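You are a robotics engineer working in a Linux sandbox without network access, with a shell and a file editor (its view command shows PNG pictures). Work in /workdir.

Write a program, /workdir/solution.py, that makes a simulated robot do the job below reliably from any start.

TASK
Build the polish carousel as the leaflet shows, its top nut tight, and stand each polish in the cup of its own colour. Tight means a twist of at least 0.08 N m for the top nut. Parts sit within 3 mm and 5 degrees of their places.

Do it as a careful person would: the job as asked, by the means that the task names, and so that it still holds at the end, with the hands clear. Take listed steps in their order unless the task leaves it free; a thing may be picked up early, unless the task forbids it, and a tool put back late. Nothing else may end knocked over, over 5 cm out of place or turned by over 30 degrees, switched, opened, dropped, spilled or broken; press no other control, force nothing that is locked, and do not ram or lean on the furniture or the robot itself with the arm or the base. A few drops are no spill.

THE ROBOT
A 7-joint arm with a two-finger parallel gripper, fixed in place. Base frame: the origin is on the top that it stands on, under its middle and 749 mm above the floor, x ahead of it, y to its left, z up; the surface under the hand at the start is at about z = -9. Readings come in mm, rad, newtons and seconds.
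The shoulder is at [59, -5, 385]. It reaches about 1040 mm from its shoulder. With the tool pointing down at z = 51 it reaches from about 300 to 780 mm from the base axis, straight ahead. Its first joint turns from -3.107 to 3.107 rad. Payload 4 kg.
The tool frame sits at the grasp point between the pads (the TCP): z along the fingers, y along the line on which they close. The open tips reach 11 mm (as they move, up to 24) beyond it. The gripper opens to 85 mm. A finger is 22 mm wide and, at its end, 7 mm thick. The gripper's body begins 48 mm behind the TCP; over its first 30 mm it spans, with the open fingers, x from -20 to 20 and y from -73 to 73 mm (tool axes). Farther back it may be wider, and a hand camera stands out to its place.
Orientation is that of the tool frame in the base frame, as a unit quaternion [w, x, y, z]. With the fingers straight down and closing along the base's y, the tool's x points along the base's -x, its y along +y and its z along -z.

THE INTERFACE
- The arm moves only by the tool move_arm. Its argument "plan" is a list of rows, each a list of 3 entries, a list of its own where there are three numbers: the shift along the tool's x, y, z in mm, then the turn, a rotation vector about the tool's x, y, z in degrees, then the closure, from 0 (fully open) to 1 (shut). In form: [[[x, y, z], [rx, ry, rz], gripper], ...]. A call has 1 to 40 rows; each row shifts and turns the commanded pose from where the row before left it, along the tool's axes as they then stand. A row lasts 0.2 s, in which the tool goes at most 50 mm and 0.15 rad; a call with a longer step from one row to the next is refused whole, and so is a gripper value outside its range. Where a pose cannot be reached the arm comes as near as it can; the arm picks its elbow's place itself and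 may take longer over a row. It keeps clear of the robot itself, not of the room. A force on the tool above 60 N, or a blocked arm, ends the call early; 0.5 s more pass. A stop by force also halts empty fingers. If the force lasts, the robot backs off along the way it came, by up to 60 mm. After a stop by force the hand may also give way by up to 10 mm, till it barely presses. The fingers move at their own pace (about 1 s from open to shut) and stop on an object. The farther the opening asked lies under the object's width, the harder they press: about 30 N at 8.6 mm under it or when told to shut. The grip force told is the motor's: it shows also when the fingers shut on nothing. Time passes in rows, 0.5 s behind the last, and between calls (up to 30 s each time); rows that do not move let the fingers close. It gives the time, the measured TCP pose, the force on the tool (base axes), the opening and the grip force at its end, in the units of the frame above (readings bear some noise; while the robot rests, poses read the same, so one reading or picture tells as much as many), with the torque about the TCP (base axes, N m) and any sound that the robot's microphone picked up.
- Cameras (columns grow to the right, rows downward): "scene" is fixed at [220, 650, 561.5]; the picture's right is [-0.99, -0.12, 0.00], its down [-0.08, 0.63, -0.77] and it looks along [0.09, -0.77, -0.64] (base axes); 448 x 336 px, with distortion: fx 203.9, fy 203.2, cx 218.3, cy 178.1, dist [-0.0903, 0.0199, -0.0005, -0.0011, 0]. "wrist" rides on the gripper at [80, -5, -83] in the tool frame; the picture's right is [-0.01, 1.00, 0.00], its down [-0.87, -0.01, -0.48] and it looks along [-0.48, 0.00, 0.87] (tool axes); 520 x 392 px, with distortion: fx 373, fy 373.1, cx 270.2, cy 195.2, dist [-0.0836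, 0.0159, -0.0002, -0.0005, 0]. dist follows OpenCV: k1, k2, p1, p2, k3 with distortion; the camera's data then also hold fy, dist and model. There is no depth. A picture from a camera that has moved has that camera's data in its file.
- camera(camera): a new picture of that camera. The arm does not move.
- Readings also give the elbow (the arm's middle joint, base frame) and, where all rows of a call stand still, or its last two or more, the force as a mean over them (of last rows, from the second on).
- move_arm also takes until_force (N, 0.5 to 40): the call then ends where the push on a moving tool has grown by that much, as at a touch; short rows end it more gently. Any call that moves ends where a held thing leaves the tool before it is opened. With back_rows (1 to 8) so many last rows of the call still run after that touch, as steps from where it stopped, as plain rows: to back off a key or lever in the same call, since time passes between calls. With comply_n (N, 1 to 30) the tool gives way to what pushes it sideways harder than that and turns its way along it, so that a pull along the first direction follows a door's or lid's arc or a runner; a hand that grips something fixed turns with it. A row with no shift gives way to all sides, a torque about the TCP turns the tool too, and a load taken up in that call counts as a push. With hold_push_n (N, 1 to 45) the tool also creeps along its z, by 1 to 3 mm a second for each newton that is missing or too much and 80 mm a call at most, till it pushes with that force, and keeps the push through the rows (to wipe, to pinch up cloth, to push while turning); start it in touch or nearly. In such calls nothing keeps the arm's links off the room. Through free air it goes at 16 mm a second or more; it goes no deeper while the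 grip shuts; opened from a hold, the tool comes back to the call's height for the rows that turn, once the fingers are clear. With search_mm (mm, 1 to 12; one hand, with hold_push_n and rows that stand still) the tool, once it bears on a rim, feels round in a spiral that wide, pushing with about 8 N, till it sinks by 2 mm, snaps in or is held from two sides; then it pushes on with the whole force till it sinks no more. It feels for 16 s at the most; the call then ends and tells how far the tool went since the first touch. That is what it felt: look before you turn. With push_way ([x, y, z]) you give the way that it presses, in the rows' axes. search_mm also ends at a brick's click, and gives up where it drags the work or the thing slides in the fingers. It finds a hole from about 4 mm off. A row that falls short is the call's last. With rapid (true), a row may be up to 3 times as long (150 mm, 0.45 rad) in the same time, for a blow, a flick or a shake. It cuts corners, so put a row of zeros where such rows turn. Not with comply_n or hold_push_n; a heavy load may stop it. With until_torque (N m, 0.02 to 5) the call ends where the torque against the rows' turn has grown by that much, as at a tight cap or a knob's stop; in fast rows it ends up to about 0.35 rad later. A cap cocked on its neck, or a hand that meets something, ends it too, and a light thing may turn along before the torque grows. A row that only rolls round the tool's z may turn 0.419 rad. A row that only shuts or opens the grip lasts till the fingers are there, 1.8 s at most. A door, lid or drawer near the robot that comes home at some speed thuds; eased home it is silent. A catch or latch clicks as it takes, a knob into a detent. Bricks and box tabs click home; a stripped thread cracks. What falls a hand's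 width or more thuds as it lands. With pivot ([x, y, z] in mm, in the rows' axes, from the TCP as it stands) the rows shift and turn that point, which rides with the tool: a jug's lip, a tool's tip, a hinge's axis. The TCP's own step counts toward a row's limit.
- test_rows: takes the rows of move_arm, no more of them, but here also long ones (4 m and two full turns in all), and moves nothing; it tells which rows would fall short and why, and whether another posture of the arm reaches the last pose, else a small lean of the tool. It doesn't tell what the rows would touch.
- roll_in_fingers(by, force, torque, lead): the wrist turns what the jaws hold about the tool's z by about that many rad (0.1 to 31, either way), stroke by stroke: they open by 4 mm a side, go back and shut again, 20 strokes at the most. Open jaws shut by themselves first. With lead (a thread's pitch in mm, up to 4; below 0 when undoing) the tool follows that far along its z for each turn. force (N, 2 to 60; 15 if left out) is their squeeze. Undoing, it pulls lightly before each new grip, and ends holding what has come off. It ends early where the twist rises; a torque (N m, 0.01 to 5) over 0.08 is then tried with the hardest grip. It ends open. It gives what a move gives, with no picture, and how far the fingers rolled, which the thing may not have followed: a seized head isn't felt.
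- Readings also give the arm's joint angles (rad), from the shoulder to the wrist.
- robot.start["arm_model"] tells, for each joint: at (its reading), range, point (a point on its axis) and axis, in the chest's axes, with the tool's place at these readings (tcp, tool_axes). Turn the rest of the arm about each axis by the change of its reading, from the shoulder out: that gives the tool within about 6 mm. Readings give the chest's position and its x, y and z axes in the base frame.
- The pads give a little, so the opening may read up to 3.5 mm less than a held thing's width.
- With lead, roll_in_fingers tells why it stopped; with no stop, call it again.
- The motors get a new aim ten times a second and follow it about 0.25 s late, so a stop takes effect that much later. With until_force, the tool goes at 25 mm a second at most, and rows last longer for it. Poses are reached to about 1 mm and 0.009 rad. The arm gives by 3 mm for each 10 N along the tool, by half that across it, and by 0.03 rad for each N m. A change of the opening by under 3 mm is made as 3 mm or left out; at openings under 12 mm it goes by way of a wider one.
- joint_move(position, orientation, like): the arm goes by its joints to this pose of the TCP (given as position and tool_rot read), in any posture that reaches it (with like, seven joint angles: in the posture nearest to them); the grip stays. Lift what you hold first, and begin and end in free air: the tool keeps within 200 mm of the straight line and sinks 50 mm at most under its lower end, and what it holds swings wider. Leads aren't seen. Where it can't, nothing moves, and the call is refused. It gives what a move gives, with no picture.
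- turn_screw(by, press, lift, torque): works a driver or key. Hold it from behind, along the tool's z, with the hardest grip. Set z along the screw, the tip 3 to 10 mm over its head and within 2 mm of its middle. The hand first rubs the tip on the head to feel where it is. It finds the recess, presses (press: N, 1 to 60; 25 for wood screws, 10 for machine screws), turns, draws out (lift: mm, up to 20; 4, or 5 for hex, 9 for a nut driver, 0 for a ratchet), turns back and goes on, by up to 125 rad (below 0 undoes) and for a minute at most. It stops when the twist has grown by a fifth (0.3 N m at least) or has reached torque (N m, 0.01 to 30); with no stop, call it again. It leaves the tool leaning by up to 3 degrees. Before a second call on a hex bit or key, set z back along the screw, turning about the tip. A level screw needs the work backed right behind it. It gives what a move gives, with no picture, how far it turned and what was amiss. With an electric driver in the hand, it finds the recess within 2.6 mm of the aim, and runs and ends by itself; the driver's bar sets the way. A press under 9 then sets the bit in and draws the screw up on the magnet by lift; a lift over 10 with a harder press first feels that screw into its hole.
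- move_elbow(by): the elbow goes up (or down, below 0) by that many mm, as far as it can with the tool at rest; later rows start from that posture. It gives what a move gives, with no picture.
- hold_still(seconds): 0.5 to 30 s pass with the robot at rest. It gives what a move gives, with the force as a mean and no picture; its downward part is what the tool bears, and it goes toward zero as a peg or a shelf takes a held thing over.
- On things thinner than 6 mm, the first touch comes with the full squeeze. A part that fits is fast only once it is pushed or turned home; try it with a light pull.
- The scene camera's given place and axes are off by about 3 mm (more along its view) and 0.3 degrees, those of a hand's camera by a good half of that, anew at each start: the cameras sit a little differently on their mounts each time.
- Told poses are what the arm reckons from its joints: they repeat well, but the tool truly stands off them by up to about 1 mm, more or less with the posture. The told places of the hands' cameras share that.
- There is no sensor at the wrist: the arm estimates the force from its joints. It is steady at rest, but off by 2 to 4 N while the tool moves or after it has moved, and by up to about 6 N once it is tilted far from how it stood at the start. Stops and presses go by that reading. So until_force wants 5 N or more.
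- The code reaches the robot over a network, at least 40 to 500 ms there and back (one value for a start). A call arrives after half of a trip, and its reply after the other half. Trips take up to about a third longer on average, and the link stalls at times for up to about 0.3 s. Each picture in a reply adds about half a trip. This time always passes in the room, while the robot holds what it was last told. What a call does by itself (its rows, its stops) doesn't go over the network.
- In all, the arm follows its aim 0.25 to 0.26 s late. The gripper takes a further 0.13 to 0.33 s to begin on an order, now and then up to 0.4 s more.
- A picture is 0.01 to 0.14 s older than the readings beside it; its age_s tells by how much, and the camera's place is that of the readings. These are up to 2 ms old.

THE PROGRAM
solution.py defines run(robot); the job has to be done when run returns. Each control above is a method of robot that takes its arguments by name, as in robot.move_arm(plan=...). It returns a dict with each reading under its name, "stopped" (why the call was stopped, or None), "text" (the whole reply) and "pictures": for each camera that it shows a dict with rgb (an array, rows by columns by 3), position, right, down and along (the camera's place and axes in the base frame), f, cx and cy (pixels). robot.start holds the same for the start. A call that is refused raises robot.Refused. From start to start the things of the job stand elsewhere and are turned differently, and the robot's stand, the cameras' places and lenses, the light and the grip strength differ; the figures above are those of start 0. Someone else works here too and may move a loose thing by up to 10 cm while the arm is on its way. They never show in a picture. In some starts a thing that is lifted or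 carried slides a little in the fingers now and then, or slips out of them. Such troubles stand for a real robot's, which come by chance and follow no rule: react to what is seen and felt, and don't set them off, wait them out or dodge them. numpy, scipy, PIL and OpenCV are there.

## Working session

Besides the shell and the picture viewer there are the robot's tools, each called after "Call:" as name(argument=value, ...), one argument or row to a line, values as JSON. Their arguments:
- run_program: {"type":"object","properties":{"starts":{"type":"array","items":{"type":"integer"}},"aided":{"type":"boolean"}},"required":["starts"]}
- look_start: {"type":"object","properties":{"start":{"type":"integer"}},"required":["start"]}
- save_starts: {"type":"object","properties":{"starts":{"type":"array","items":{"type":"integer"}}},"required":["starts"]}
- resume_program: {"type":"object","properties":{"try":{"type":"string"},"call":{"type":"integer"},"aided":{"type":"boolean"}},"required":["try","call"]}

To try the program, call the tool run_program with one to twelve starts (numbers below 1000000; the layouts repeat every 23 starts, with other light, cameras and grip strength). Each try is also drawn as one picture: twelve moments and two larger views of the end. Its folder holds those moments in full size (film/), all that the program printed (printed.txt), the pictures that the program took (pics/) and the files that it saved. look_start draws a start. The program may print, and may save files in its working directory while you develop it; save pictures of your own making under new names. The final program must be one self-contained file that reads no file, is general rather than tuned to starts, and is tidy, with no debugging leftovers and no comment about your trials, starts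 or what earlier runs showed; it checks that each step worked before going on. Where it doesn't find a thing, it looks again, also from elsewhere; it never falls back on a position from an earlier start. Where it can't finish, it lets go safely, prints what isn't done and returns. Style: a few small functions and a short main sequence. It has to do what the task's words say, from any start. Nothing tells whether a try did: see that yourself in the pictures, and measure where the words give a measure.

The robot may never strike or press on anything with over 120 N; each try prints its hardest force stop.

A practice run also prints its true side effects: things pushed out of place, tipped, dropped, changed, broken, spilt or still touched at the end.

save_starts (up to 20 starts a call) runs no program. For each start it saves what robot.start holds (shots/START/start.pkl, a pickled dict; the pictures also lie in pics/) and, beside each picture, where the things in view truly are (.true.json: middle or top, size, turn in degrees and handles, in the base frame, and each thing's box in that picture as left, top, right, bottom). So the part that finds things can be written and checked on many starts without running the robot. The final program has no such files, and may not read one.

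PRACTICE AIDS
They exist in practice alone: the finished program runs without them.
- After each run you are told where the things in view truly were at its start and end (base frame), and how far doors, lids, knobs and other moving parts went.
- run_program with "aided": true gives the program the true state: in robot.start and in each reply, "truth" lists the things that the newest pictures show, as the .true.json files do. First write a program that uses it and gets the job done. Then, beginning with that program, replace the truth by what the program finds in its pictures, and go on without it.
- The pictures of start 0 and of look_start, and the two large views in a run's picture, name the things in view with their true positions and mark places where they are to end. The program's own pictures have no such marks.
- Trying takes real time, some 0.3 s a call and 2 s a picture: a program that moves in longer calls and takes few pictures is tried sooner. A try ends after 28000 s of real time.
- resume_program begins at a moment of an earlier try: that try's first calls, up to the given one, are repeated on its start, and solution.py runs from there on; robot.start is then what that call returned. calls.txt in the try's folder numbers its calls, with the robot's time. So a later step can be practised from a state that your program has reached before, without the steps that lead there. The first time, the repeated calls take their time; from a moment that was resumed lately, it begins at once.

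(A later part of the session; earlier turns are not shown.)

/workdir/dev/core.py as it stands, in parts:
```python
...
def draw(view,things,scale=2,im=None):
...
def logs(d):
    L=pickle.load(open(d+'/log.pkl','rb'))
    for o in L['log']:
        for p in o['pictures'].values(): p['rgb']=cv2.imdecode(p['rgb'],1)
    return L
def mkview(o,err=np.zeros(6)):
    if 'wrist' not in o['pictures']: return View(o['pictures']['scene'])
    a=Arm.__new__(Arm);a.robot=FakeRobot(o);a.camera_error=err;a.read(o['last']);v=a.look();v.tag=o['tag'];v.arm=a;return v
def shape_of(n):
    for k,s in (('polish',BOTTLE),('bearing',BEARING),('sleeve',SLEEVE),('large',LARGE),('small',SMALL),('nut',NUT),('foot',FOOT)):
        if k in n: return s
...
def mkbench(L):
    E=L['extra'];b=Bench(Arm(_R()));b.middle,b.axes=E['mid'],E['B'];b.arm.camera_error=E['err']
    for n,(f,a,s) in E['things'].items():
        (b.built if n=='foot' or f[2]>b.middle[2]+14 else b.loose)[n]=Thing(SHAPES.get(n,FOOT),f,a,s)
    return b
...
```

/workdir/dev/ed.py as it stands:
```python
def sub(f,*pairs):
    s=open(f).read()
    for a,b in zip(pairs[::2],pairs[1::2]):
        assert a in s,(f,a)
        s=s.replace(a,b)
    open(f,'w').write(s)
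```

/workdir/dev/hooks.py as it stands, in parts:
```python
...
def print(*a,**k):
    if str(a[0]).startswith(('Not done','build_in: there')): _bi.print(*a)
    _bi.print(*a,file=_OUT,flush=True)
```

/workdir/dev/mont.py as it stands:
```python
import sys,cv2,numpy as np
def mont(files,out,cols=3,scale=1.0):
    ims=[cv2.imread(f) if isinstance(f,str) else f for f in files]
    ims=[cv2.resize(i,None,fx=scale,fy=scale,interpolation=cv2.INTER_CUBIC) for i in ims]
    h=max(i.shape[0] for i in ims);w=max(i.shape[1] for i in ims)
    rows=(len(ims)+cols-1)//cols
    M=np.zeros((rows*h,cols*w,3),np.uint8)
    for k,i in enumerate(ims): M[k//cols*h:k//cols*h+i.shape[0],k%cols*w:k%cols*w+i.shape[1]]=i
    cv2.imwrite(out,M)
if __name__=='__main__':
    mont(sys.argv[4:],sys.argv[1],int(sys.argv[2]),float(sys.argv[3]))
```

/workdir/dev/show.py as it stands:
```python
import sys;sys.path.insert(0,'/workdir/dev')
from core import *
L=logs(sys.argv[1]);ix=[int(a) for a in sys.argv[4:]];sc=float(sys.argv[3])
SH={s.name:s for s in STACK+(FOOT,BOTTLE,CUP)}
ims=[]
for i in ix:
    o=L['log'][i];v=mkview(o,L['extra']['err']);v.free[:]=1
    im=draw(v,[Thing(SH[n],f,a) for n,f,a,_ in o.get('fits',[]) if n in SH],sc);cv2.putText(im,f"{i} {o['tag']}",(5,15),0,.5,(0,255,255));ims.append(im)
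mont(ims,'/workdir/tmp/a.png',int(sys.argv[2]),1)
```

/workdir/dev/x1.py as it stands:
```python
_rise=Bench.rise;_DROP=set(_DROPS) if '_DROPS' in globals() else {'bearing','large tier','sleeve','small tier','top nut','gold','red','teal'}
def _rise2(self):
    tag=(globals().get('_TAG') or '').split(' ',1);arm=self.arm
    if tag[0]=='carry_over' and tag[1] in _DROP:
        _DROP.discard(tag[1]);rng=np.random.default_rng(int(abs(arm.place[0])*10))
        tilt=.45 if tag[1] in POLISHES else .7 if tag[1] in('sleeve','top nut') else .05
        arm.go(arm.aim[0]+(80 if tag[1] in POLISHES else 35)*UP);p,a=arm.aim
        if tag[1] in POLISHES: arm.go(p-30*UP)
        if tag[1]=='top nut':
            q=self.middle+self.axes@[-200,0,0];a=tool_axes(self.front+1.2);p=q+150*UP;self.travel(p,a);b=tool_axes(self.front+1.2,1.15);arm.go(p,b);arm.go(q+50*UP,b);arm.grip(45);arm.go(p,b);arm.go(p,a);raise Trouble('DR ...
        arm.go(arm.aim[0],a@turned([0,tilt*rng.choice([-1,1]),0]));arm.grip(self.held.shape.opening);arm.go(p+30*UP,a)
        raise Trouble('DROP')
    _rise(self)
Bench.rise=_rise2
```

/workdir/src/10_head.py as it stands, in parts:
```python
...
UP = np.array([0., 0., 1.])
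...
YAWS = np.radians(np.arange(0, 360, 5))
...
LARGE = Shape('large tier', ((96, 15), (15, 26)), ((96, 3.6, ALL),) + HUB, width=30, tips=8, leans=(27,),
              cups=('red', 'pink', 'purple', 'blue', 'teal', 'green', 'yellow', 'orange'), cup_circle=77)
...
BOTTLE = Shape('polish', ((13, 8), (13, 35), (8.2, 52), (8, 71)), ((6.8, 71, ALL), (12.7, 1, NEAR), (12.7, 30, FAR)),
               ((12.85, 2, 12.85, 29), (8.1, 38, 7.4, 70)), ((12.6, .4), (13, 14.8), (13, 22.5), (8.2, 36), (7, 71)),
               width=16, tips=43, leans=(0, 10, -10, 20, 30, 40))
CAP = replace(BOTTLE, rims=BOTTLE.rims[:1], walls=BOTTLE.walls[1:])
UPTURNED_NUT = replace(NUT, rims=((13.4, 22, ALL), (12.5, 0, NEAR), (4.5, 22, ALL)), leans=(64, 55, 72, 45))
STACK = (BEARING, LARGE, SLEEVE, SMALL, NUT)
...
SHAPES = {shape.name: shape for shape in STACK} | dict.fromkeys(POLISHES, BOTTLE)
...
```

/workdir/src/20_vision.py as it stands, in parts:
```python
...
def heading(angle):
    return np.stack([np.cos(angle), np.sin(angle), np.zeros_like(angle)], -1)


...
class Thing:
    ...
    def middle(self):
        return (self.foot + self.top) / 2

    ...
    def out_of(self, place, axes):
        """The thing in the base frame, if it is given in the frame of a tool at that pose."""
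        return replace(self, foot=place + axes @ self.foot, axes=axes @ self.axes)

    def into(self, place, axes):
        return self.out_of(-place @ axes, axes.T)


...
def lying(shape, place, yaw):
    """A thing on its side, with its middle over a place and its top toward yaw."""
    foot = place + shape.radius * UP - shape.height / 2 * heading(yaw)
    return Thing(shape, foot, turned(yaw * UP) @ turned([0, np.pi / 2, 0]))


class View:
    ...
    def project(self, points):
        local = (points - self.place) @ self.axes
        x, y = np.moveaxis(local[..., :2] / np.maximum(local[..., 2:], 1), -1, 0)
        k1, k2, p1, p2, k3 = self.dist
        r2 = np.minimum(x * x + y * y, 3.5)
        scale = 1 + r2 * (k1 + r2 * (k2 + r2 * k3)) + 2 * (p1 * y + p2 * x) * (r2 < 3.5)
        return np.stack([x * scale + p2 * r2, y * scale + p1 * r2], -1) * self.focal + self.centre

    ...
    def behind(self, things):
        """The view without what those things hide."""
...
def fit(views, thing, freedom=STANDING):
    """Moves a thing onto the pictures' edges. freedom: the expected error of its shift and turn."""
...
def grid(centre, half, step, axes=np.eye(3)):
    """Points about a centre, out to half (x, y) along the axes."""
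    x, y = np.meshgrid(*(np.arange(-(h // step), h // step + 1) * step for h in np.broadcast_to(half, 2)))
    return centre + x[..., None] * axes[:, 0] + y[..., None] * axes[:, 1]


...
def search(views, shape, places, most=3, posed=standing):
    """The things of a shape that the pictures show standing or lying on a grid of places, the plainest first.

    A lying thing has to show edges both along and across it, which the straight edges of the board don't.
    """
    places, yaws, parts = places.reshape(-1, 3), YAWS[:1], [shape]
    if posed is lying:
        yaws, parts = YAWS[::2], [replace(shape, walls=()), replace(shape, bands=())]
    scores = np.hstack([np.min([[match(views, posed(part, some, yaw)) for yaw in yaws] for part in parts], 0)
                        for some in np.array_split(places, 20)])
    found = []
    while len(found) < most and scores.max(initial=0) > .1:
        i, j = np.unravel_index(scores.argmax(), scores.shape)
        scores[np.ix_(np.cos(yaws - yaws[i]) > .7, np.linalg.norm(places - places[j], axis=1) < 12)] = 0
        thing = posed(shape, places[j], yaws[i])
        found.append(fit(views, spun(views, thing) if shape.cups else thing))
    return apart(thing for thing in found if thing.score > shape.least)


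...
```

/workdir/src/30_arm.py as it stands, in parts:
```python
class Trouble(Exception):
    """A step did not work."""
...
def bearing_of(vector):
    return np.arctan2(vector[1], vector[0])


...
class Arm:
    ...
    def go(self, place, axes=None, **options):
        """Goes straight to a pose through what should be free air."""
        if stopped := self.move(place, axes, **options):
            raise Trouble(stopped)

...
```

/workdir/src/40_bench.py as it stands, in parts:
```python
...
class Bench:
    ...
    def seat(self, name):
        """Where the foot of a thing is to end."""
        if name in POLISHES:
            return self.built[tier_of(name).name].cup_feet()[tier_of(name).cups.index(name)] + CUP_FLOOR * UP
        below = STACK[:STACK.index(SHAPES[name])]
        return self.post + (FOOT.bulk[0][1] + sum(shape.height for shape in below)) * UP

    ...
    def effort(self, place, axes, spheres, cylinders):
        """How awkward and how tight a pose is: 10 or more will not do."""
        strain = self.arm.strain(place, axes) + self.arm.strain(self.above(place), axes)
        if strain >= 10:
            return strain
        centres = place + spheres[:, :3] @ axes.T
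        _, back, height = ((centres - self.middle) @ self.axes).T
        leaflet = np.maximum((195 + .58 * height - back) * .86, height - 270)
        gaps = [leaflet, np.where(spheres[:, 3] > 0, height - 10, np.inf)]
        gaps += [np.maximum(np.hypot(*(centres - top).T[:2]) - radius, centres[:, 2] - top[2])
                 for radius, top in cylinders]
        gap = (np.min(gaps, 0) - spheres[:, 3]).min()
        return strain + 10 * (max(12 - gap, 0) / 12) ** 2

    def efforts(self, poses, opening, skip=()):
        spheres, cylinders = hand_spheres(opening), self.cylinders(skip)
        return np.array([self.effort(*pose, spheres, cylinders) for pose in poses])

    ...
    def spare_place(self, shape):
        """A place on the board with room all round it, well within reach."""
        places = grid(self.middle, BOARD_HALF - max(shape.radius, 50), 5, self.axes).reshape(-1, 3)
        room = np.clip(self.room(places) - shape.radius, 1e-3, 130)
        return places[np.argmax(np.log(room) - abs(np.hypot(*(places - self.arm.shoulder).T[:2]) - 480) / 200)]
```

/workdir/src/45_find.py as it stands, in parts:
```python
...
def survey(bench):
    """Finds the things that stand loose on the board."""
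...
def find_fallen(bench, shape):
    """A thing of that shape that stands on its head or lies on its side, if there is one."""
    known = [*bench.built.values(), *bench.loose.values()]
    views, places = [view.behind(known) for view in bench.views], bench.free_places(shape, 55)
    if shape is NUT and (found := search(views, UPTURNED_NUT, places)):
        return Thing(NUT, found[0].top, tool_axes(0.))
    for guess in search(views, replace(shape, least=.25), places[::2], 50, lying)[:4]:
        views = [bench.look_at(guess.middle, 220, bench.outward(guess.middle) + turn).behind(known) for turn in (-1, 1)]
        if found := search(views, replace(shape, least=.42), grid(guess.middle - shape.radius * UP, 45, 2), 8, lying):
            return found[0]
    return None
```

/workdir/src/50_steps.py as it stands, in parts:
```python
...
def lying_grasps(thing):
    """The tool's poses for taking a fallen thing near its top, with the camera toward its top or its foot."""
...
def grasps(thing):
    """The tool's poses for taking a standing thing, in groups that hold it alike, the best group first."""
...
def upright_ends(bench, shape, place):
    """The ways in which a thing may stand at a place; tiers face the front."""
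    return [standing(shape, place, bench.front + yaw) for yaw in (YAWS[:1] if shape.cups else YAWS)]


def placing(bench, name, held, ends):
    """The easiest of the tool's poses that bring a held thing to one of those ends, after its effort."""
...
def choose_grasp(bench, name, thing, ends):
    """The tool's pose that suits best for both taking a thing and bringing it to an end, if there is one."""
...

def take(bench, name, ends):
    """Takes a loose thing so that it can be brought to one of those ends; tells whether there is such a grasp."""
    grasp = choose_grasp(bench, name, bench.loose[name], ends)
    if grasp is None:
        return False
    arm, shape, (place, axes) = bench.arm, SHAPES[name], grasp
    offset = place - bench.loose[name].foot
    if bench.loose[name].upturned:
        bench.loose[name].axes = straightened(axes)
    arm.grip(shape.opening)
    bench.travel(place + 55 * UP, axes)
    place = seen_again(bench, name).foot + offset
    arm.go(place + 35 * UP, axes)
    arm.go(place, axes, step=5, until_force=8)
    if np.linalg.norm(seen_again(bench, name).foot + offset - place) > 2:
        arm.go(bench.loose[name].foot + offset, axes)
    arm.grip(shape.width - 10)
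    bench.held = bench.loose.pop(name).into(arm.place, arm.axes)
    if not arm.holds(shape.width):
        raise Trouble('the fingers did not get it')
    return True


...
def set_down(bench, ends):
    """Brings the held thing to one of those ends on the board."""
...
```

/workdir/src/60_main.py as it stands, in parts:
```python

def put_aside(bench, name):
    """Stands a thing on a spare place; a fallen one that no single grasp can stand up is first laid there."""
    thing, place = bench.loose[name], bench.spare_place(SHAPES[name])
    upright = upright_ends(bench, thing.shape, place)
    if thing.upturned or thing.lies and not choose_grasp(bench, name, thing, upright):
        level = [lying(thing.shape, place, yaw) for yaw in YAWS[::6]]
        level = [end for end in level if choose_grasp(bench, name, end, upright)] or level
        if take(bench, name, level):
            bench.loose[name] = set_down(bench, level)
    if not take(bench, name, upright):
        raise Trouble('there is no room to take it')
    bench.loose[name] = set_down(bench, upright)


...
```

View /workdir/tmp/a.png

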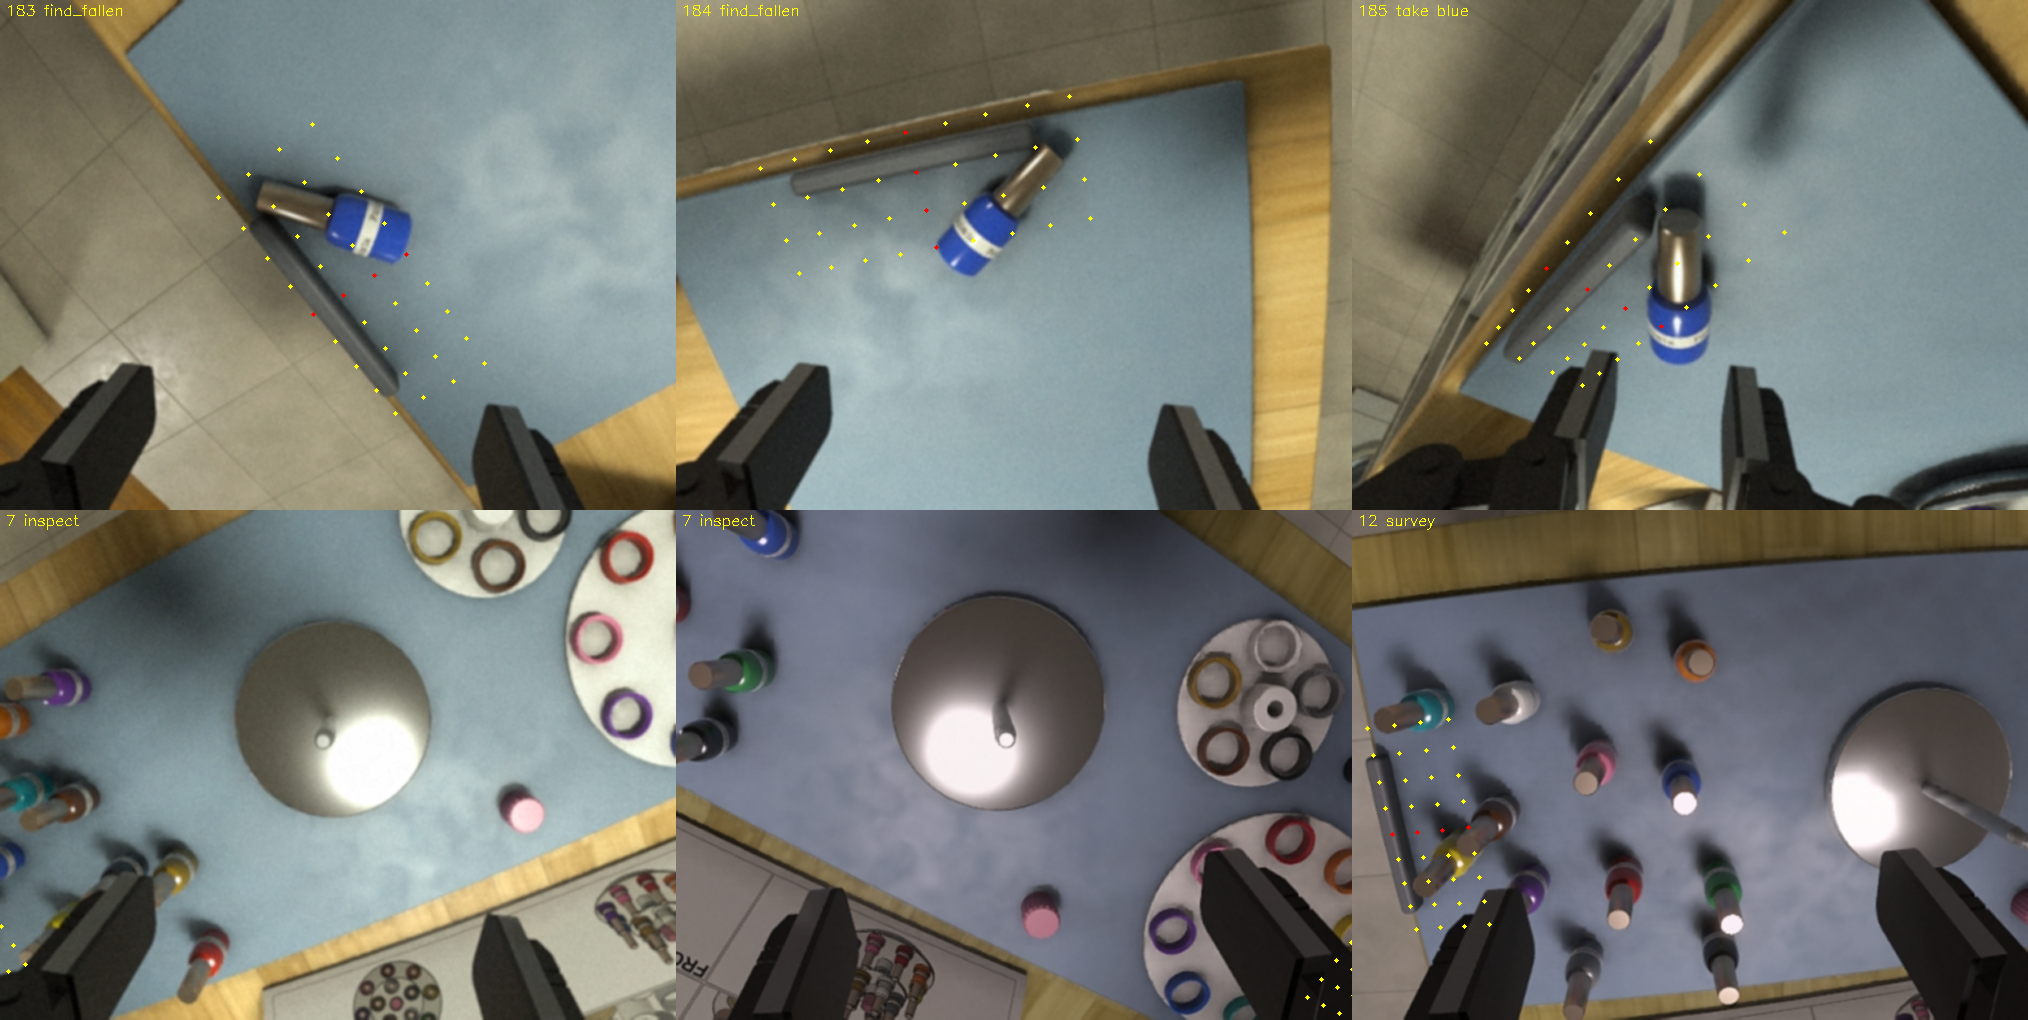

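```bash
cd /workdir && cp -r src src_v3 && cat > tmp/e.py <<'E'
import sys;sys.path.insert(0,'dev')
from ed import sub
sub('src/10_head.py',"UPTURNED_NUT =","BODY = replace(BOTTLE, width=26, tips=7)\nUPTURNED_NUT =")
sub('src/40_bench.py',
"""        _, back, height = ((centres - self.middle) @ self.axes).T
        leaflet = np.maximum((195 + .58 * height - back) * .86, height - 270)
        gaps = [leaflet, np.where""",
"""        along, back, height = ((centres - self.middle) @ self.axes).T
        leaflet = np.maximum((195 + .58 * height - back) * .86, height - 270)
        handles = np.max([372 - abs(along), abs(back) - 68, height - 16], 0)
        gaps = [leaflet, handles, np.where""")
sub('src/50_steps.py',
"""def take(bench, name, ends):""",
'''def draw_out(bench, thing):
    """Draws a fallen thing out from under the large tier, whose rim it would catch on the way up."""
    nearest = min(np.hypot(*(point - bench.post)[:2]) for point in (thing.foot, thing.middle, thing.top))
    overlap = LARGE.radius + thing.shape.radius + 3 - nearest
    if thing.lies and LARGE.name in bench.built and overlap > 0:
        away = heading(bearing_of(thing.middle - bench.post))
        bench.arm.go(bench.arm.aim[0] + overlap * away + UP, step=5, until_force=10)


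def take(bench, name, ends):''',
"bench.arm, SHAPES[name], grasp","bench.arm, bench.loose[name].shape, grasp",
"""        raise Trouble('the fingers did not get it')
""","""        raise Trouble('the fingers did not get it')
    draw_out(bench, bench.held.out_of(arm.place, arm.axes))
""")
sub('src/60_main.py',
'''def put_aside(bench, name):
    """Stands a thing on a spare place; a fallen one that no single grasp can stand up is first laid there."""
    thing, place = bench.loose[name], bench.spare_place(SHAPES[name])
    upright = upright_ends(bench, thing.shape, place)
    if thing.upturned or thing.lies and not choose_grasp(bench, name, thing, upright):
        level = [lying(thing.shape, place, yaw) for yaw in YAWS[::6]]
        level = [end for end in level if choose_grasp(bench, name, end, upright)] or level
        if take(bench, name, level):
            bench.loose[name] = set_down(bench, level)
''','''def lay_down(bench, name, upright):
    """Lays a fallen thing where it is to stand, turned so that one more grasp can stand it up."""
    thing = bench.loose[name]
    level = [lying(thing.shape, upright[0].foot, yaw) for yaw in YAWS[::6]]
    level = [end for end in level if choose_grasp(bench, name, end, upright)] or level
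    for shape in (BODY, BOTTLE) if thing.shape is BOTTLE else (thing.shape,):
        bench.loose[name] = replace(thing, shape=shape)
        if take(bench, name, level):
            bench.loose[name] = replace(set_down(bench, level), shape=thing.shape)
            return


def put_aside(bench, name):
    """Stands a thing on a spare place; a fallen one that no single grasp can stand up is first laid there."""
    thing = bench.loose[name]
    upright = upright_ends(bench, thing.shape, bench.spare_place(thing.shape))
    if thing.upturned or thing.lies and not choose_grasp(bench, name, thing, upright):
        lay_down(bench, name, upright)
''')
E
python tmp/e.py && sh mk.sh dev/x0.py dev/x1.py && cat dev/t_feas.py && time python dev/t_feas.py 2>&1 | tail -20
```

```text
import sys;sys.path.insert(0,'/workdir/dev')
from core import *
for d in sorted(glob.glob('runs/02[57]*')+glob.glob('runs/018*')):
    L=logs(d);E=L['extra'];os_=[o for o in L['log'] if o['tag']=='survey'][:7]
    b=mkbench(L);b.built={'foot':b.built['foot']};b.loose={};it=iter(os_);b.look_at=lambda *a:mkview(next(it),E['err']);survey(b);out=[]
    for n,s in SHAPES.items():
        ends=upright_ends(b,s,b.seat(n));g=choose_grasp(b,n,b.loose[n],ends)
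        if g is None: out.append(f'{n} NONE')
        else:
            e=b.efforts([g],s.opening,[n])[0],placing(b,n,b.loose[n].into(*g),ends)[0]
            if max(e)>2.5: out.append(f'{n} {e[0]:.1f}/{e[1]:.1f}')
        del b.loose[n];b.built[n]=ends[0]
    print(d[-3:],out)
105 ['red 2.3/2.9', 'pink NONE', 'teal 0.1/3.2']
106 []
107 ['teal 0.9/3.4']
108 []
109 ['blue 0.3/2.8']
110 []
111 []
112 []
113 ['blue 0.0/2.7', 'green 1.5/3.7']
114 ['yellow 0.7/3.3']
115 []
116 []
117 []
118 []
103 ['purple 0.0/3.1']
104 ['yellow 0.0/2.7']
real	5m34.510s
user	5m33.411s
sys	0m1.027s
```

Call:
run_program(
  starts=[107,110],
  aided=true,
)

```text
start 107: the program ran to its end; ended at 3384 s after 1326 calls; force stops 0; side effects: none; picture: runs/030_start107/film.png
truly, at the start (base frame, mm): bronze bearing middle [591.0, -1.0, 13.0], turned -158.0 degrees; spacer sleeve middle [556.0, 70.0, 26.0], turned -137.0 degrees; red display polish middle [380.0, 532.0, 44.0], turned 73.0 degrees; orange display polish middle [533.0, 481.0, 44.0], turned 54.0 degrees; yellow display polish middle [403.0, 649.0, 44.0], turned 155.0 degrees; green display polish middle [375.0, 462.0, 44.0], turned 165.0 degrees; teal display polish middle [505.0, 658.0, 44.0], turned -180.0 degrees; blue display polish middle [454.0, 491.0, 44.0], turned -175.0 degrees; purple display polish middle [375.0, 601.0, 44.0], turned 138.0 degrees; pink display polish middle [467.0, 546.0, 44.0], turned 76.0 degrees; large tier middle [417.0, 47.0, 22.0], turned 120.0 degrees; white display polish middle [508.0, 599.0, 44.0], turned -9.0 degrees; grey display polish middle [312.0, 565.0, 44.0], turned -169.0 degrees; black display polish middle [322.0, 463.0, 44.0], turned -106.0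 degrees; brown display polish middle [430.0, 619.0, 44.0], turned 169.0 degrees; gold display polish middle [551.0, 533.0, 44.0], turned -94.0 degrees
truly, at the end (base frame, mm): red display polish middle [520.0, 323.0, 74.0], turned 19.0 degrees; orange display polish middle [503.0, 266.0, 74.0], turned -29.0 degrees; yellow display polish middle [451.0, 239.0, 74.0], turned -170.0 degrees; green display polish middle [395.0, 256.0, 74.0], turned 160.0 degrees; teal display polish middle [367.0, 309.0, 74.0], turned 134.0 degrees; blue display polish middle [411.0, 431.0, 22.0], turned 145.0 degrees; purple display polish middle [436.0, 393.0, 74.0], turned -6.0 degrees; pink display polish middle [492.0, 375.0, 74.0], turned 68.0 degrees; large tier middle [444.0, 315.0, 47.0], turned 96.0 degrees; white display polish middle [484.0, 322.0, 134.0], turned -27.0 degrees; grey display polish middle [461.0, 280.0, 134.0], turned 108.0 degrees; black display polish middle [415.0, 288.0, 134.0], turned -108.0 degrees; brown display polish middle [408.0, 334.0, 134.0], turned 65.0 degrees; gold display polish middle [450.0, 356.0, 134.0], turned -43.0 degrees; small tier middle [444.0, 316.0, 107.0], turned 99.0 degrees; top nut middle [444.0, 315.0, 132.0], turned -134.0 degrees
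#211 carry_over top nut: DROP
#434 carry_over grey: DROP
#537 carry_over blue: DROP
#814 confirm blue: it is not in its seat
#887 confirm blue: it is not in its seat
build_in: there is no room to take it
build_in: there is no room to take it
#1054 confirm blue: it is not in its seat
#1127 confirm blue: it is not in its seat
#1200 confirm blue: it is not in its seat
build_in: there is no room to take it
build_in: there is no room to take it
build_in: there is no room to take it
Not done: blue.

start 110: the program ran to its end; ended at 2393 s after 1082 calls; force stops 0; side effects: none; picture: runs/030_start110/film.png
truly, at the start (base frame, mm): bronze bearing middle [795.0, 26.0, 11.0], turned -51.0 degrees; spacer sleeve middle [749.0, 58.0, 24.0], turned 8.0 degrees; red display polish middle [282.0, 167.0, 42.0], turned 29.0 degrees; orange display polish middle [378.0, 385.0, 42.0], turned -177.0 degrees; yellow display polish middle [248.0, 279.0, 42.0], turned 81.0 degrees; green display polish middle [289.0, 433.0, 42.0], turned 122.0 degrees; teal display polish middle [336.0, 348.0, 42.0], turned -54.0 degrees; blue display polish middle [267.0, 352.0, 42.0], turned 98.0 degrees; purple display polish middle [423.0, 347.0, 42.0], turned -37.0 degrees; pink display polish middle [258.0, 234.0, 42.0], turned -58.0 degrees; large tier middle [661.0, -43.0, 20.0], turned 166.0 degrees; white display polish middle [325.0, 409.0, 42.0], turned 53.0 degrees; grey display polish middle [224.0, 362.0, 42.0], turned 36.0 degrees; black display polish middle [312.0, 252.0, 42.0], turned -78.0 degrees; brown display polish middle [346.0, 309.0, 42.0], turned 2.0 degrees; gold display polish middle [333.0, 217.0, 42.0], turned 138.0 degrees
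truly, at the end (base frame, mm): red display polish middle [538.0, 218.0, 72.0], turned 40.0 degrees; orange display polish middle [563.0, 165.0, 72.0], turned 138.0 degrees; yellow display polish middle [543.0, 110.0, 72.0], turned -14.0 degrees; green display polish middle [490.0, 85.0, 72.0], turned -23.0 degrees; teal display polish middle [434.0, 105.0, 72.0], turned -157.0 degrees; blue display polish middle [409.0, 157.0, 72.0], turned 170.0 degrees; purple display polish middle [429.0, 213.0, 72.0], turned -117.0 degrees; pink display polish middle [483.0, 239.0, 72.0], turned -25.0 degrees; large tier middle [486.0, 161.0, 45.0], turned 138.0 degrees; white display polish middle [510.0, 194.0, 132.0], turned -35.0 degrees; grey display polish middle [523.0, 148.0, 132.0], turned 56.0 degrees; black display polish middle [484.0, 122.0, 132.0], turned 172.0 degrees; brown display polish middle [447.0, 151.0, 132.0], turned -44.0 degrees; gold display polish middle [464.0, 196.0, 132.0], turned 8.0 degrees; small tier middle [486.0, 162.0, 105.0], turned 142.0 degrees; top nut middle [486.0, 161.0, 130.0], turned 64.0 degrees
#208 carry_over top nut: DROP
#426 carry_over grey: DROP
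#529 carry_over blue: DROP
#571 carry_over teal: stopped in row 4: the held thing left the tool; the commanded pose is now the measured one
#747 carry_over grey: stopped in row 5: the held thing left the tool; the commanded pose is now the measured one
#206 carry_over top nut heard thud
```

```bash
cd /workdir && cat > tmp/f.py <<'E'
import sys;sys.path.insert(0,'/workdir/dev')
from core import *
d='runs/018_start105'
L=logs(d);E=L['extra'];os_=[o for o in L['log'] if o['tag']=='survey'][:7]
b=mkbench(L);b.built={'foot':b.built['foot']};b.loose={};it=iter(os_);b.look_at=lambda *a:mkview(next(it),E['err']);survey(b)
for n,s in SHAPES.items():
    ends=upright_ends(b,s,b.seat(n))
    if n=='pink':
        t=b.loose[n];print((t.foot-b.middle)@b.axes,t.foot)
        for poses in grasps(t):
            print(b.efforts(poses,s.opening,[n]).min(),placing(b,n,t.into(*poses[0]),ends)[0])
        up=upright_ends(b,s,b.spare_place(s));print(choose_grasp(b,n,t,up) is not None, choose_grasp(b,n,up[0],ends) is not None)
        break
    del b.loose[n];b.built[n]=ends[0]
E
python tmp/f.py
```

```text
[324.92 -13.43   0.  ] [476.24 646.73   8.96]
40.0 0.9383989276696815
21.234361967206453 5.040975802590711
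22.164539442841004 1.3465359126110916
0.011650649002542812 11.790733359827696
0.07689908837259288 21.05269476066962
0.30871059838240056 21.877523999271663
True True
```

```bash
cd /workdir && grep -n "== find_fallen" -A14 runs/030_start107/trace.txt | grep -E "pic|==|TROUBLE" | cut -c1-80 | sed -n 1,70p | tr '\n' ';'
```

```text
323:== find_fallen;324-== take top nut;329-  #249 pic 47 wrist;333-  #252 pic 48 wrist;336-== set_down;998:== find_fallen;1001-  #680 pic 143 wrist;1005-  #684 pic 144 wrist;1006-== take grey;1011-  #689 pic 145 wrist;1133:== find_fallen;1136-  #776 pic 168 wrist;1140-  #780 pic 169 wrist;1144-  #784 pic 170 wrist;1230:== find_fallen;1233-  #849 pic 189 wrist;1237-  #853 pic 190 wrist;1241-  #857 pic 191 wrist;1327:== find_fallen;1330-  #922 pic 210 wrist;1334-  #926 pic 211 wrist;1335-== take blue;1336-== take blue;1338-== let_go;1340-== inspect;1387:== find_fallen;1390-  #961 pic 222 wrist;1394-  #965 pic 223 wrist;1398-  #969 pic 224 wrist;1463:== find_fallen;1466-  #1016 pic 238 wrist;1470-  #1020 pic 239 wrist;1474-  #1024 pic 240 wrist;1560:== find_fallen;1563-  #1089 pic 259 wrist;1567-  #1093 pic 260 wrist;1571-  #1097 pic 261 wrist;1657:== find_fallen;1660-  #1162 pic 280 wrist;1664-  #1166 pic 281 wrist;1668-  #1170 pic 282 wrist;1754:== find_fallen;1757-  #1235 pic 301 wrist;1761-  #1239 pic 302 wrist;1762-== take blue;1763-== take blue;1765-== let_go;1767-== inspect;1814:== find_fallen;1817-  #1274 pic 313 wrist;1821-  #1278 pic 314 wrist;1825-  #1282 pic 315 wrist;1882:== find_fallen;1885-  #1321 pic 327 wrist;1889-  #1325 pic 328 wrist;1890-== take blue;1891-== take blue;1893-== let_go;1895-== let_go;
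```

```bash
cd /workdir && python dev/show.py runs/030_start107 3 1.1 163 164 165 168 210 211
```

```text
(no output)
```

View /workdir/tmp/a.png

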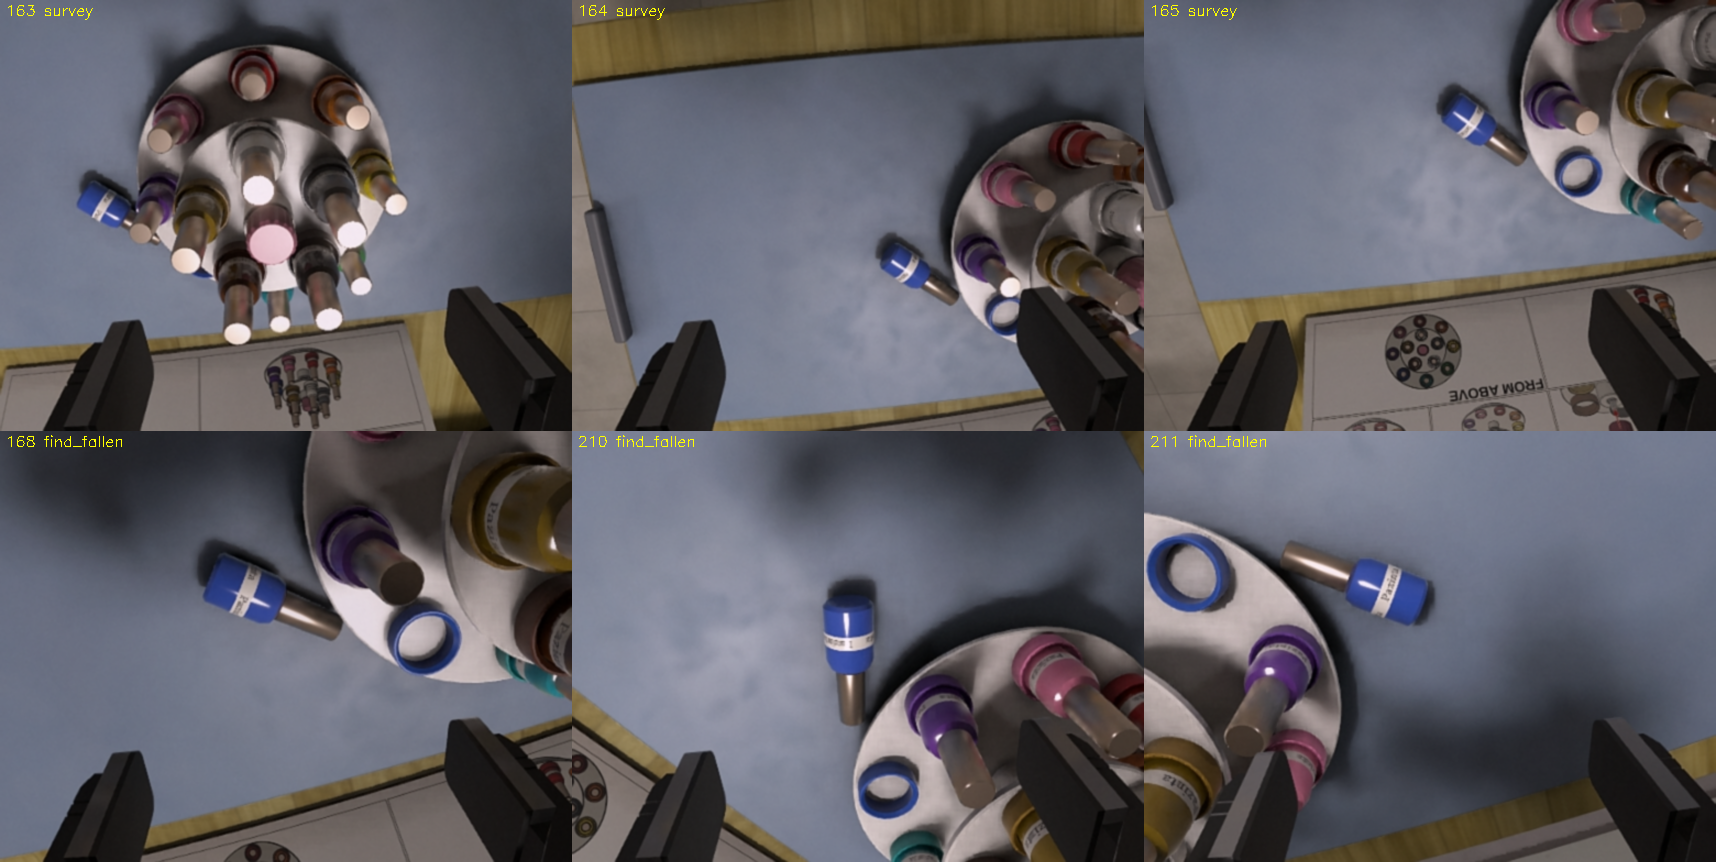

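```bash
cd /workdir && cat > tmp/f.py <<'E'
import sys;sys.path.insert(0,'/workdir/dev')
from core import *
L=logs('runs/030_start107');E=L['extra'];b=mkbench(L);t=b.loose.pop('blue');print(t.foot,t.middle,list(b.built))
known=list(b.built.values());ims=[]
for ix in ((168,169),(189,190),(210,211),(222,223),(238,239)):
    vs=[mkview(L['log'][i],E['err']).behind(known) for i in ix]
    f=search(vs,replace(BOTTLE,least=.2),grid(t.middle-13*UP,45,2),8,lying)
    print(ix,[(x.middle,round(x.score,2)) for x in f],[round(fit([v],t).score,2) for v in vs])
    if ix[0]<200: ims+=[draw(v,f[:1],1.3) for v in vs]
mont(ims,'tmp/a.png',2,1)
b.loose['blue']=t
up=upright_ends(b,BOTTLE,b.spare_place(BOTTLE))
level = [lying(BOTTLE, up[0].foot, yaw) for yaw in YAWS[::6]]
for s in (BODY,BOTTLE):
    x=replace(t,shape=s)
    print([round(b.efforts(p,s.opening,['blue'])[0],1) for p in lying_grasps(x)],[round(placing(b,'blue',x.into(*p[0]),level)[0],1) for p in lying_grasps(x)])
E
python tmp/f.py
```

```text
[431.53 460.36  21.76] [410.8  431.54  21.76] ['foot', 'bearing', 'large tier', 'sleeve', 'small tier', 'top nut', 'white', 'gold', 'brown', 'black', 'grey', 'red', 'pink', 'purple', 'teal', 'green', 'yellow', 'orange']
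(168, 169) [(array([438.77, 470.95,  21.76]), np.float64(0.35)), (array([403.54, 393.36,  21.76]), np.float64(0.31)), (array([413.  , 429.99,  21.76]), np.float64(0.31))] [np.float64(0.64), np.float64(0.61)]
(189, 190) [(array([403.53, 393.46,  21.76]), np.float64(0.34)), (array([430.48, 458.75,  21.76]), np.float64(0.3)), (array([413.19, 429.69,  21.76]), np.float64(0.3)), (array([432.25, 405.4 ,  21.76]), np.float64(0.23))] [np.float64(0.66), np.float64(0.61)]
(210, 211) [(array([410.46, 431.49,  21.76]), np.float64(0.57)), (array([429.97, 459.3 ,  21.76]), np.float64(0.38)), (array([402.33, 393.6 ,  21.76]), np.float64(0.28)), (array([430.74, 398.22,  21.76]), np.float64(0.28))] [np.float64(0.51), np.float64(0.68)]
(222, 223) [(array([401.99, 394.05,  21.76]), np.float64(0.32)), (array([412.06, 429.6 ,  21.76]), np.float64(0.32)), (array([430.82, 458.59,  21.76]), np.float64(0.31)), (array([429.67, 406.05,  21.76]), np.float64(0.23))] [np.float64(0.62), np.float64(0.61)]
(238, 239) [(array([438.74, 470.9 ,  21.76]), np.float64(0.33)), (array([403.  , 393.69,  21.76]), np.float64(0.31)), (array([412.99, 429.71,  21.76]), np.float64(0.31)), (array([436.23, 403.04,  21.76]), np.float64(0.23))] [np.float64(0.62), np.float64(0.59)]
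[np.float64(40.0), np.float64(98.6), np.float64(40.0), np.float64(40.0), np.float64(6.3), np.float64(40.0), np.float64(25.1), np.float64(0.5)] [np.float64(0.0), np.float64(1.0), np.float64(0.0), np.float64(0.0), np.float64(0.0), np.float64(0.4), np.float64(0.4), np.float64(0.0)]
[np.float64(40.0), np.float64(170.7), np.float64(21.2), np.float64(40.0), np.float64(53.9), np.float64(40.0), np.float64(91.7), np.float64(33.5)] [np.float64(0.0), np.float64(1.1), np.float64(0.0), np.float64(0.0), np.float64(0.0), np.float64(0.4), np.float64(0.4), np.float64(0.0)]
```

View /workdir/tmp/a.png

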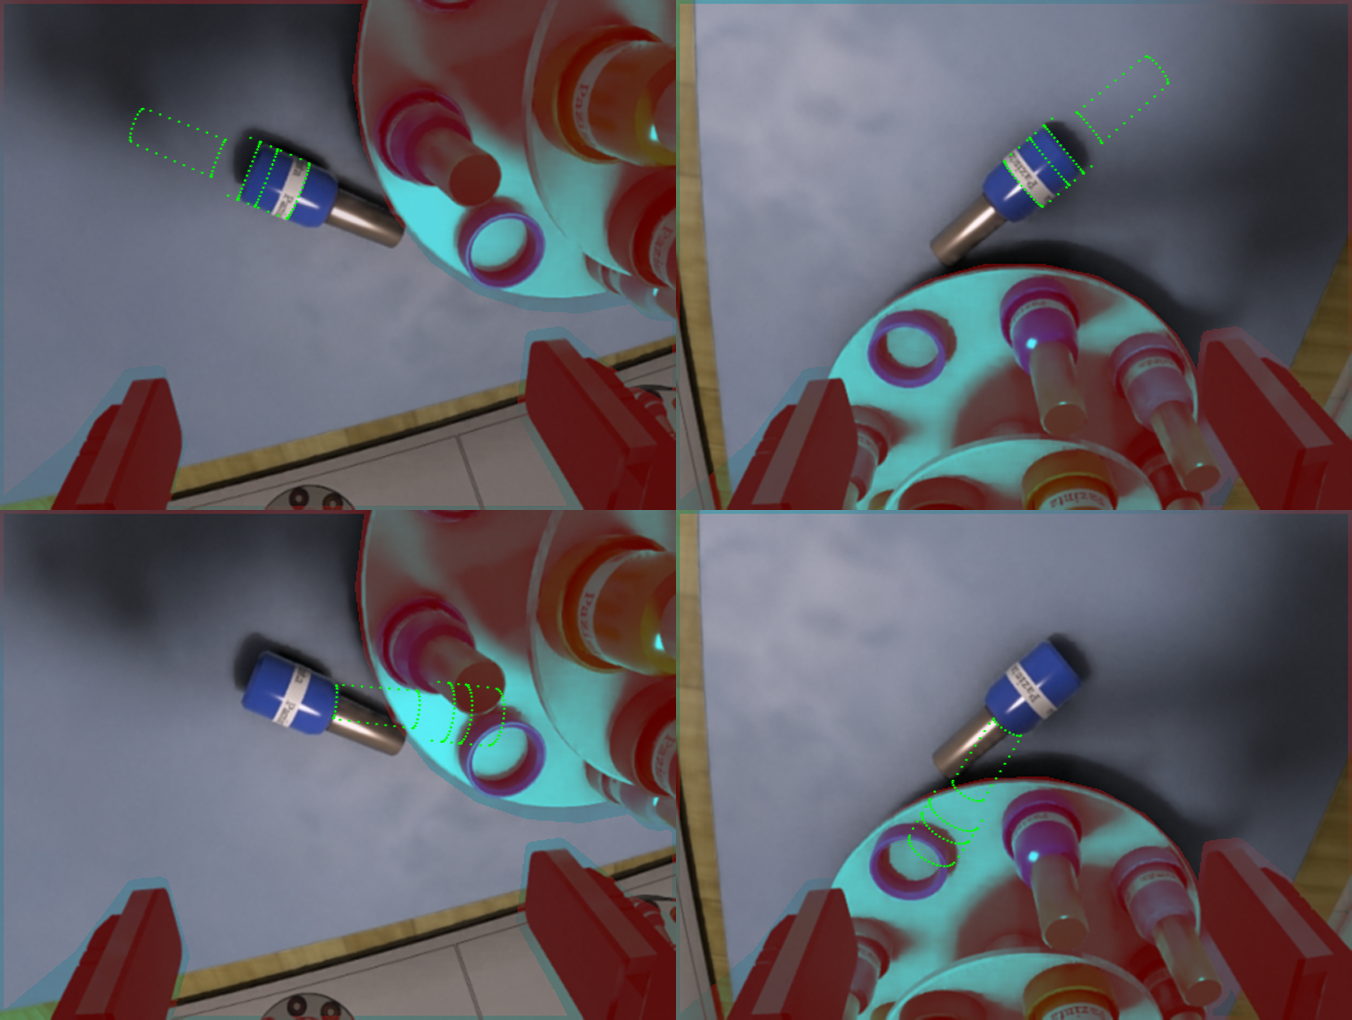

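```bash
cd /workdir && cat > tmp/e.py <<'E'
import sys;sys.path.insert(0,'dev')
from ed import sub
sub('src/20_vision.py',"yaws, parts = YAWS[::2], [","yaws, parts = YAWS, [")
sub('src/45_find.py',"""8, lying):
            return found[0]""","""8, lying):
            return replace(found[0], shape=shape)""")
E
python tmp/e.py && cat > dev/t_l7.py <<'E'
import sys;sys.path.insert(0,'/workdir/dev')
from core import *
for run in sys.argv[1:]:
    L=logs(run);E=L['extra'];b=mkbench(L);log=L['log'];T={};done=set()
    for i,o in enumerate(log):
        for t in o.get('truth',[]): T[t['name']]=t
        if o['tag']=='find_fallen' and log[i-1]['tag']!='find_fallen':
            ly=[t for t in o['truth'] if t.get('tilt',0)>70 and t.get('tilt',0)<110 and shape_of(t['name'])]
            if not ly: continue
            v0=mkview(o,E['err']);t=min(ly,key=lambda t:np.linalg.norm(v0.project(np.array(t['centre']))-v0.centre));sh=shape_of(t['name'])
            known=[x for n,x in b.built.items() if sh is BOTTLE or n=='foot']
            vs=[mkview(log[k],E['err']).behind(known) for k in(i,i+1)];c=np.array(t['centre']);g=np.r_[c[:2]+np.random.uniform(-3,3,2),b.middle[2]-12*(c[2]<b.middle[2]+6)]
            t0=time.time();f=search(vs,replace(sh,least=.2),grid(g,45,2),8,lying)
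            print(run[-12:],i,t['name'][:6],[(round(float(np.linalg.norm(x.middle-c)),1),round(float(x.score),2)) for x in f[:3]],round(time.time()-t0,1),flush=True)
E
(python dev/t_l7.py runs/030_start107 runs/030_start110 runs/026_start112 > tmp/o1.txt 2>&1 & python dev/t_l7.py runs/029_start107 runs/027_start103 runs/027_start104 runs/029_start110 > tmp/o2.txt 2>&1; wait); cat tmp/o1.txt tmp/o2.txt
```

```text
030_start107 143 grey d [(0.6, 0.5), (34.2, 0.36)] 7.5
030_start107 168 blue d [(0.7, 0.61), (48.7, 0.35), (38.3, 0.35)] 7.4
030_start107 189 blue d [(0.6, 0.54), (37.7, 0.35), (34.0, 0.31)] 7.6
030_start107 210 blue d [(0.8, 0.56), (34.0, 0.38), (38.3, 0.28)] 7.5
030_start107 222 blue d [(0.6, 0.52), (33.8, 0.33), (36.4, 0.29)] 7.6
030_start107 238 blue d [(0.7, 0.56), (37.6, 0.35), (48.6, 0.34)] 7.7
030_start107 259 blue d [] 1.6
030_start107 280 blue d [] 1.6
030_start107 301 blue d [(0.8, 0.51), (34.2, 0.36), (38.5, 0.25)] 7.5
030_start107 313 blue d [(1.6, 0.32), (33.9, 0.32), (38.3, 0.31)] 7.7
030_start107 327 blue d [(0.6, 0.56), (38.4, 0.32), (48.6, 0.31)] 7.7
030_start110 151 teal d [(0.8, 0.62), (38.3, 0.59), (34.5, 0.4)] 7.5
030_start110 174 blue d [(0.5, 0.6), (33.6, 0.37), (42.1, 0.21)] 7.5
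030_start110 201 grey d [(0.8, 0.52), (35.4, 0.28), (48.7, 0.28)] 7.9
030_start110 228 teal d [(0.7, 0.62), (34.4, 0.41)] 7.6
026_start112 138 grey d [(3.3, 0.32), (33.9, 0.25)] 7.5
026_start112 154 grey d [] 1.5
026_start112 172 grey d [(0.8, 0.51), (34.5, 0.35)] 7.6
026_start112 186 grey d [(0.4, 0.59), (33.8, 0.38)] 7.6
029_start107 155 grey d [(0.4, 0.52), (33.9, 0.38)] 7.5
029_start107 180 blue d [] 1.8
029_start107 212 brown  [] 3.3
029_start107 233 brown  [] 3.4
029_start107 254 brown  [(111.6, 0.23)] 4.2
029_start107 275 brown  [] 2.0
029_start107 296 brown  [] 3.8
027_start103 63 spacer [(2.0, 0.55)] 4.0
027_start103 227 gold d [] 1.5
027_start103 256 teal d [] 1.5
027_start103 277 teal d [] 1.5
027_start103 298 teal d [(1.3, 0.6), (33.4, 0.41), (24.5, 0.22)] 7.6
027_start104 75 spacer [(1.0, 0.53)] 4.0
027_start104 222 teal d [(0.5, 0.63), (34.2, 0.37)] 7.3
027_start104 249 gold d [(0.4, 0.65), (33.7, 0.41)] 7.3
027_start104 274 red di [(0.6, 0.56), (34.4, 0.38)] 7.6
029_start110 145 blue d [(1.5, 0.59), (33.3, 0.25)] 7.6
029_start110 158 grey d [(1.0, 0.58), (34.7, 0.41)] 7.5
029_start110 183 blue d [(1.6, 0.56), (33.2, 0.29), (36.4, 0.2)] 7.6
029_start110 196 blue d [(1.5, 0.61), (33.1, 0.29)] 7.6
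029_start110 209 blue d [(1.9, 0.38), (33.9, 0.21)] 7.4
029_start110 222 blue d [(1.9, 0.46), (33.2, 0.37), (23.8, 0.21)] 7.6
029_start110 235 blue d [(2.2, 0.45), (33.3, 0.38)] 7.6
029_start110 248 blue d [(1.7, 0.56), (33.1, 0.38)] 7.3
029_start110 261 blue d [(2.2, 0.46), (33.2, 0.4)] 7.5
029_start110 274 blue d [(1.6, 0.47), (33.1, 0.38)] 7.5
029_start110 287 blue d [(2.1, 0.45), (33.1, 0.37)] 7.3
029_start110 300 blue d [(1.7, 0.64), (33.1, 0.41), (23.0, 0.22)] 7.3
```

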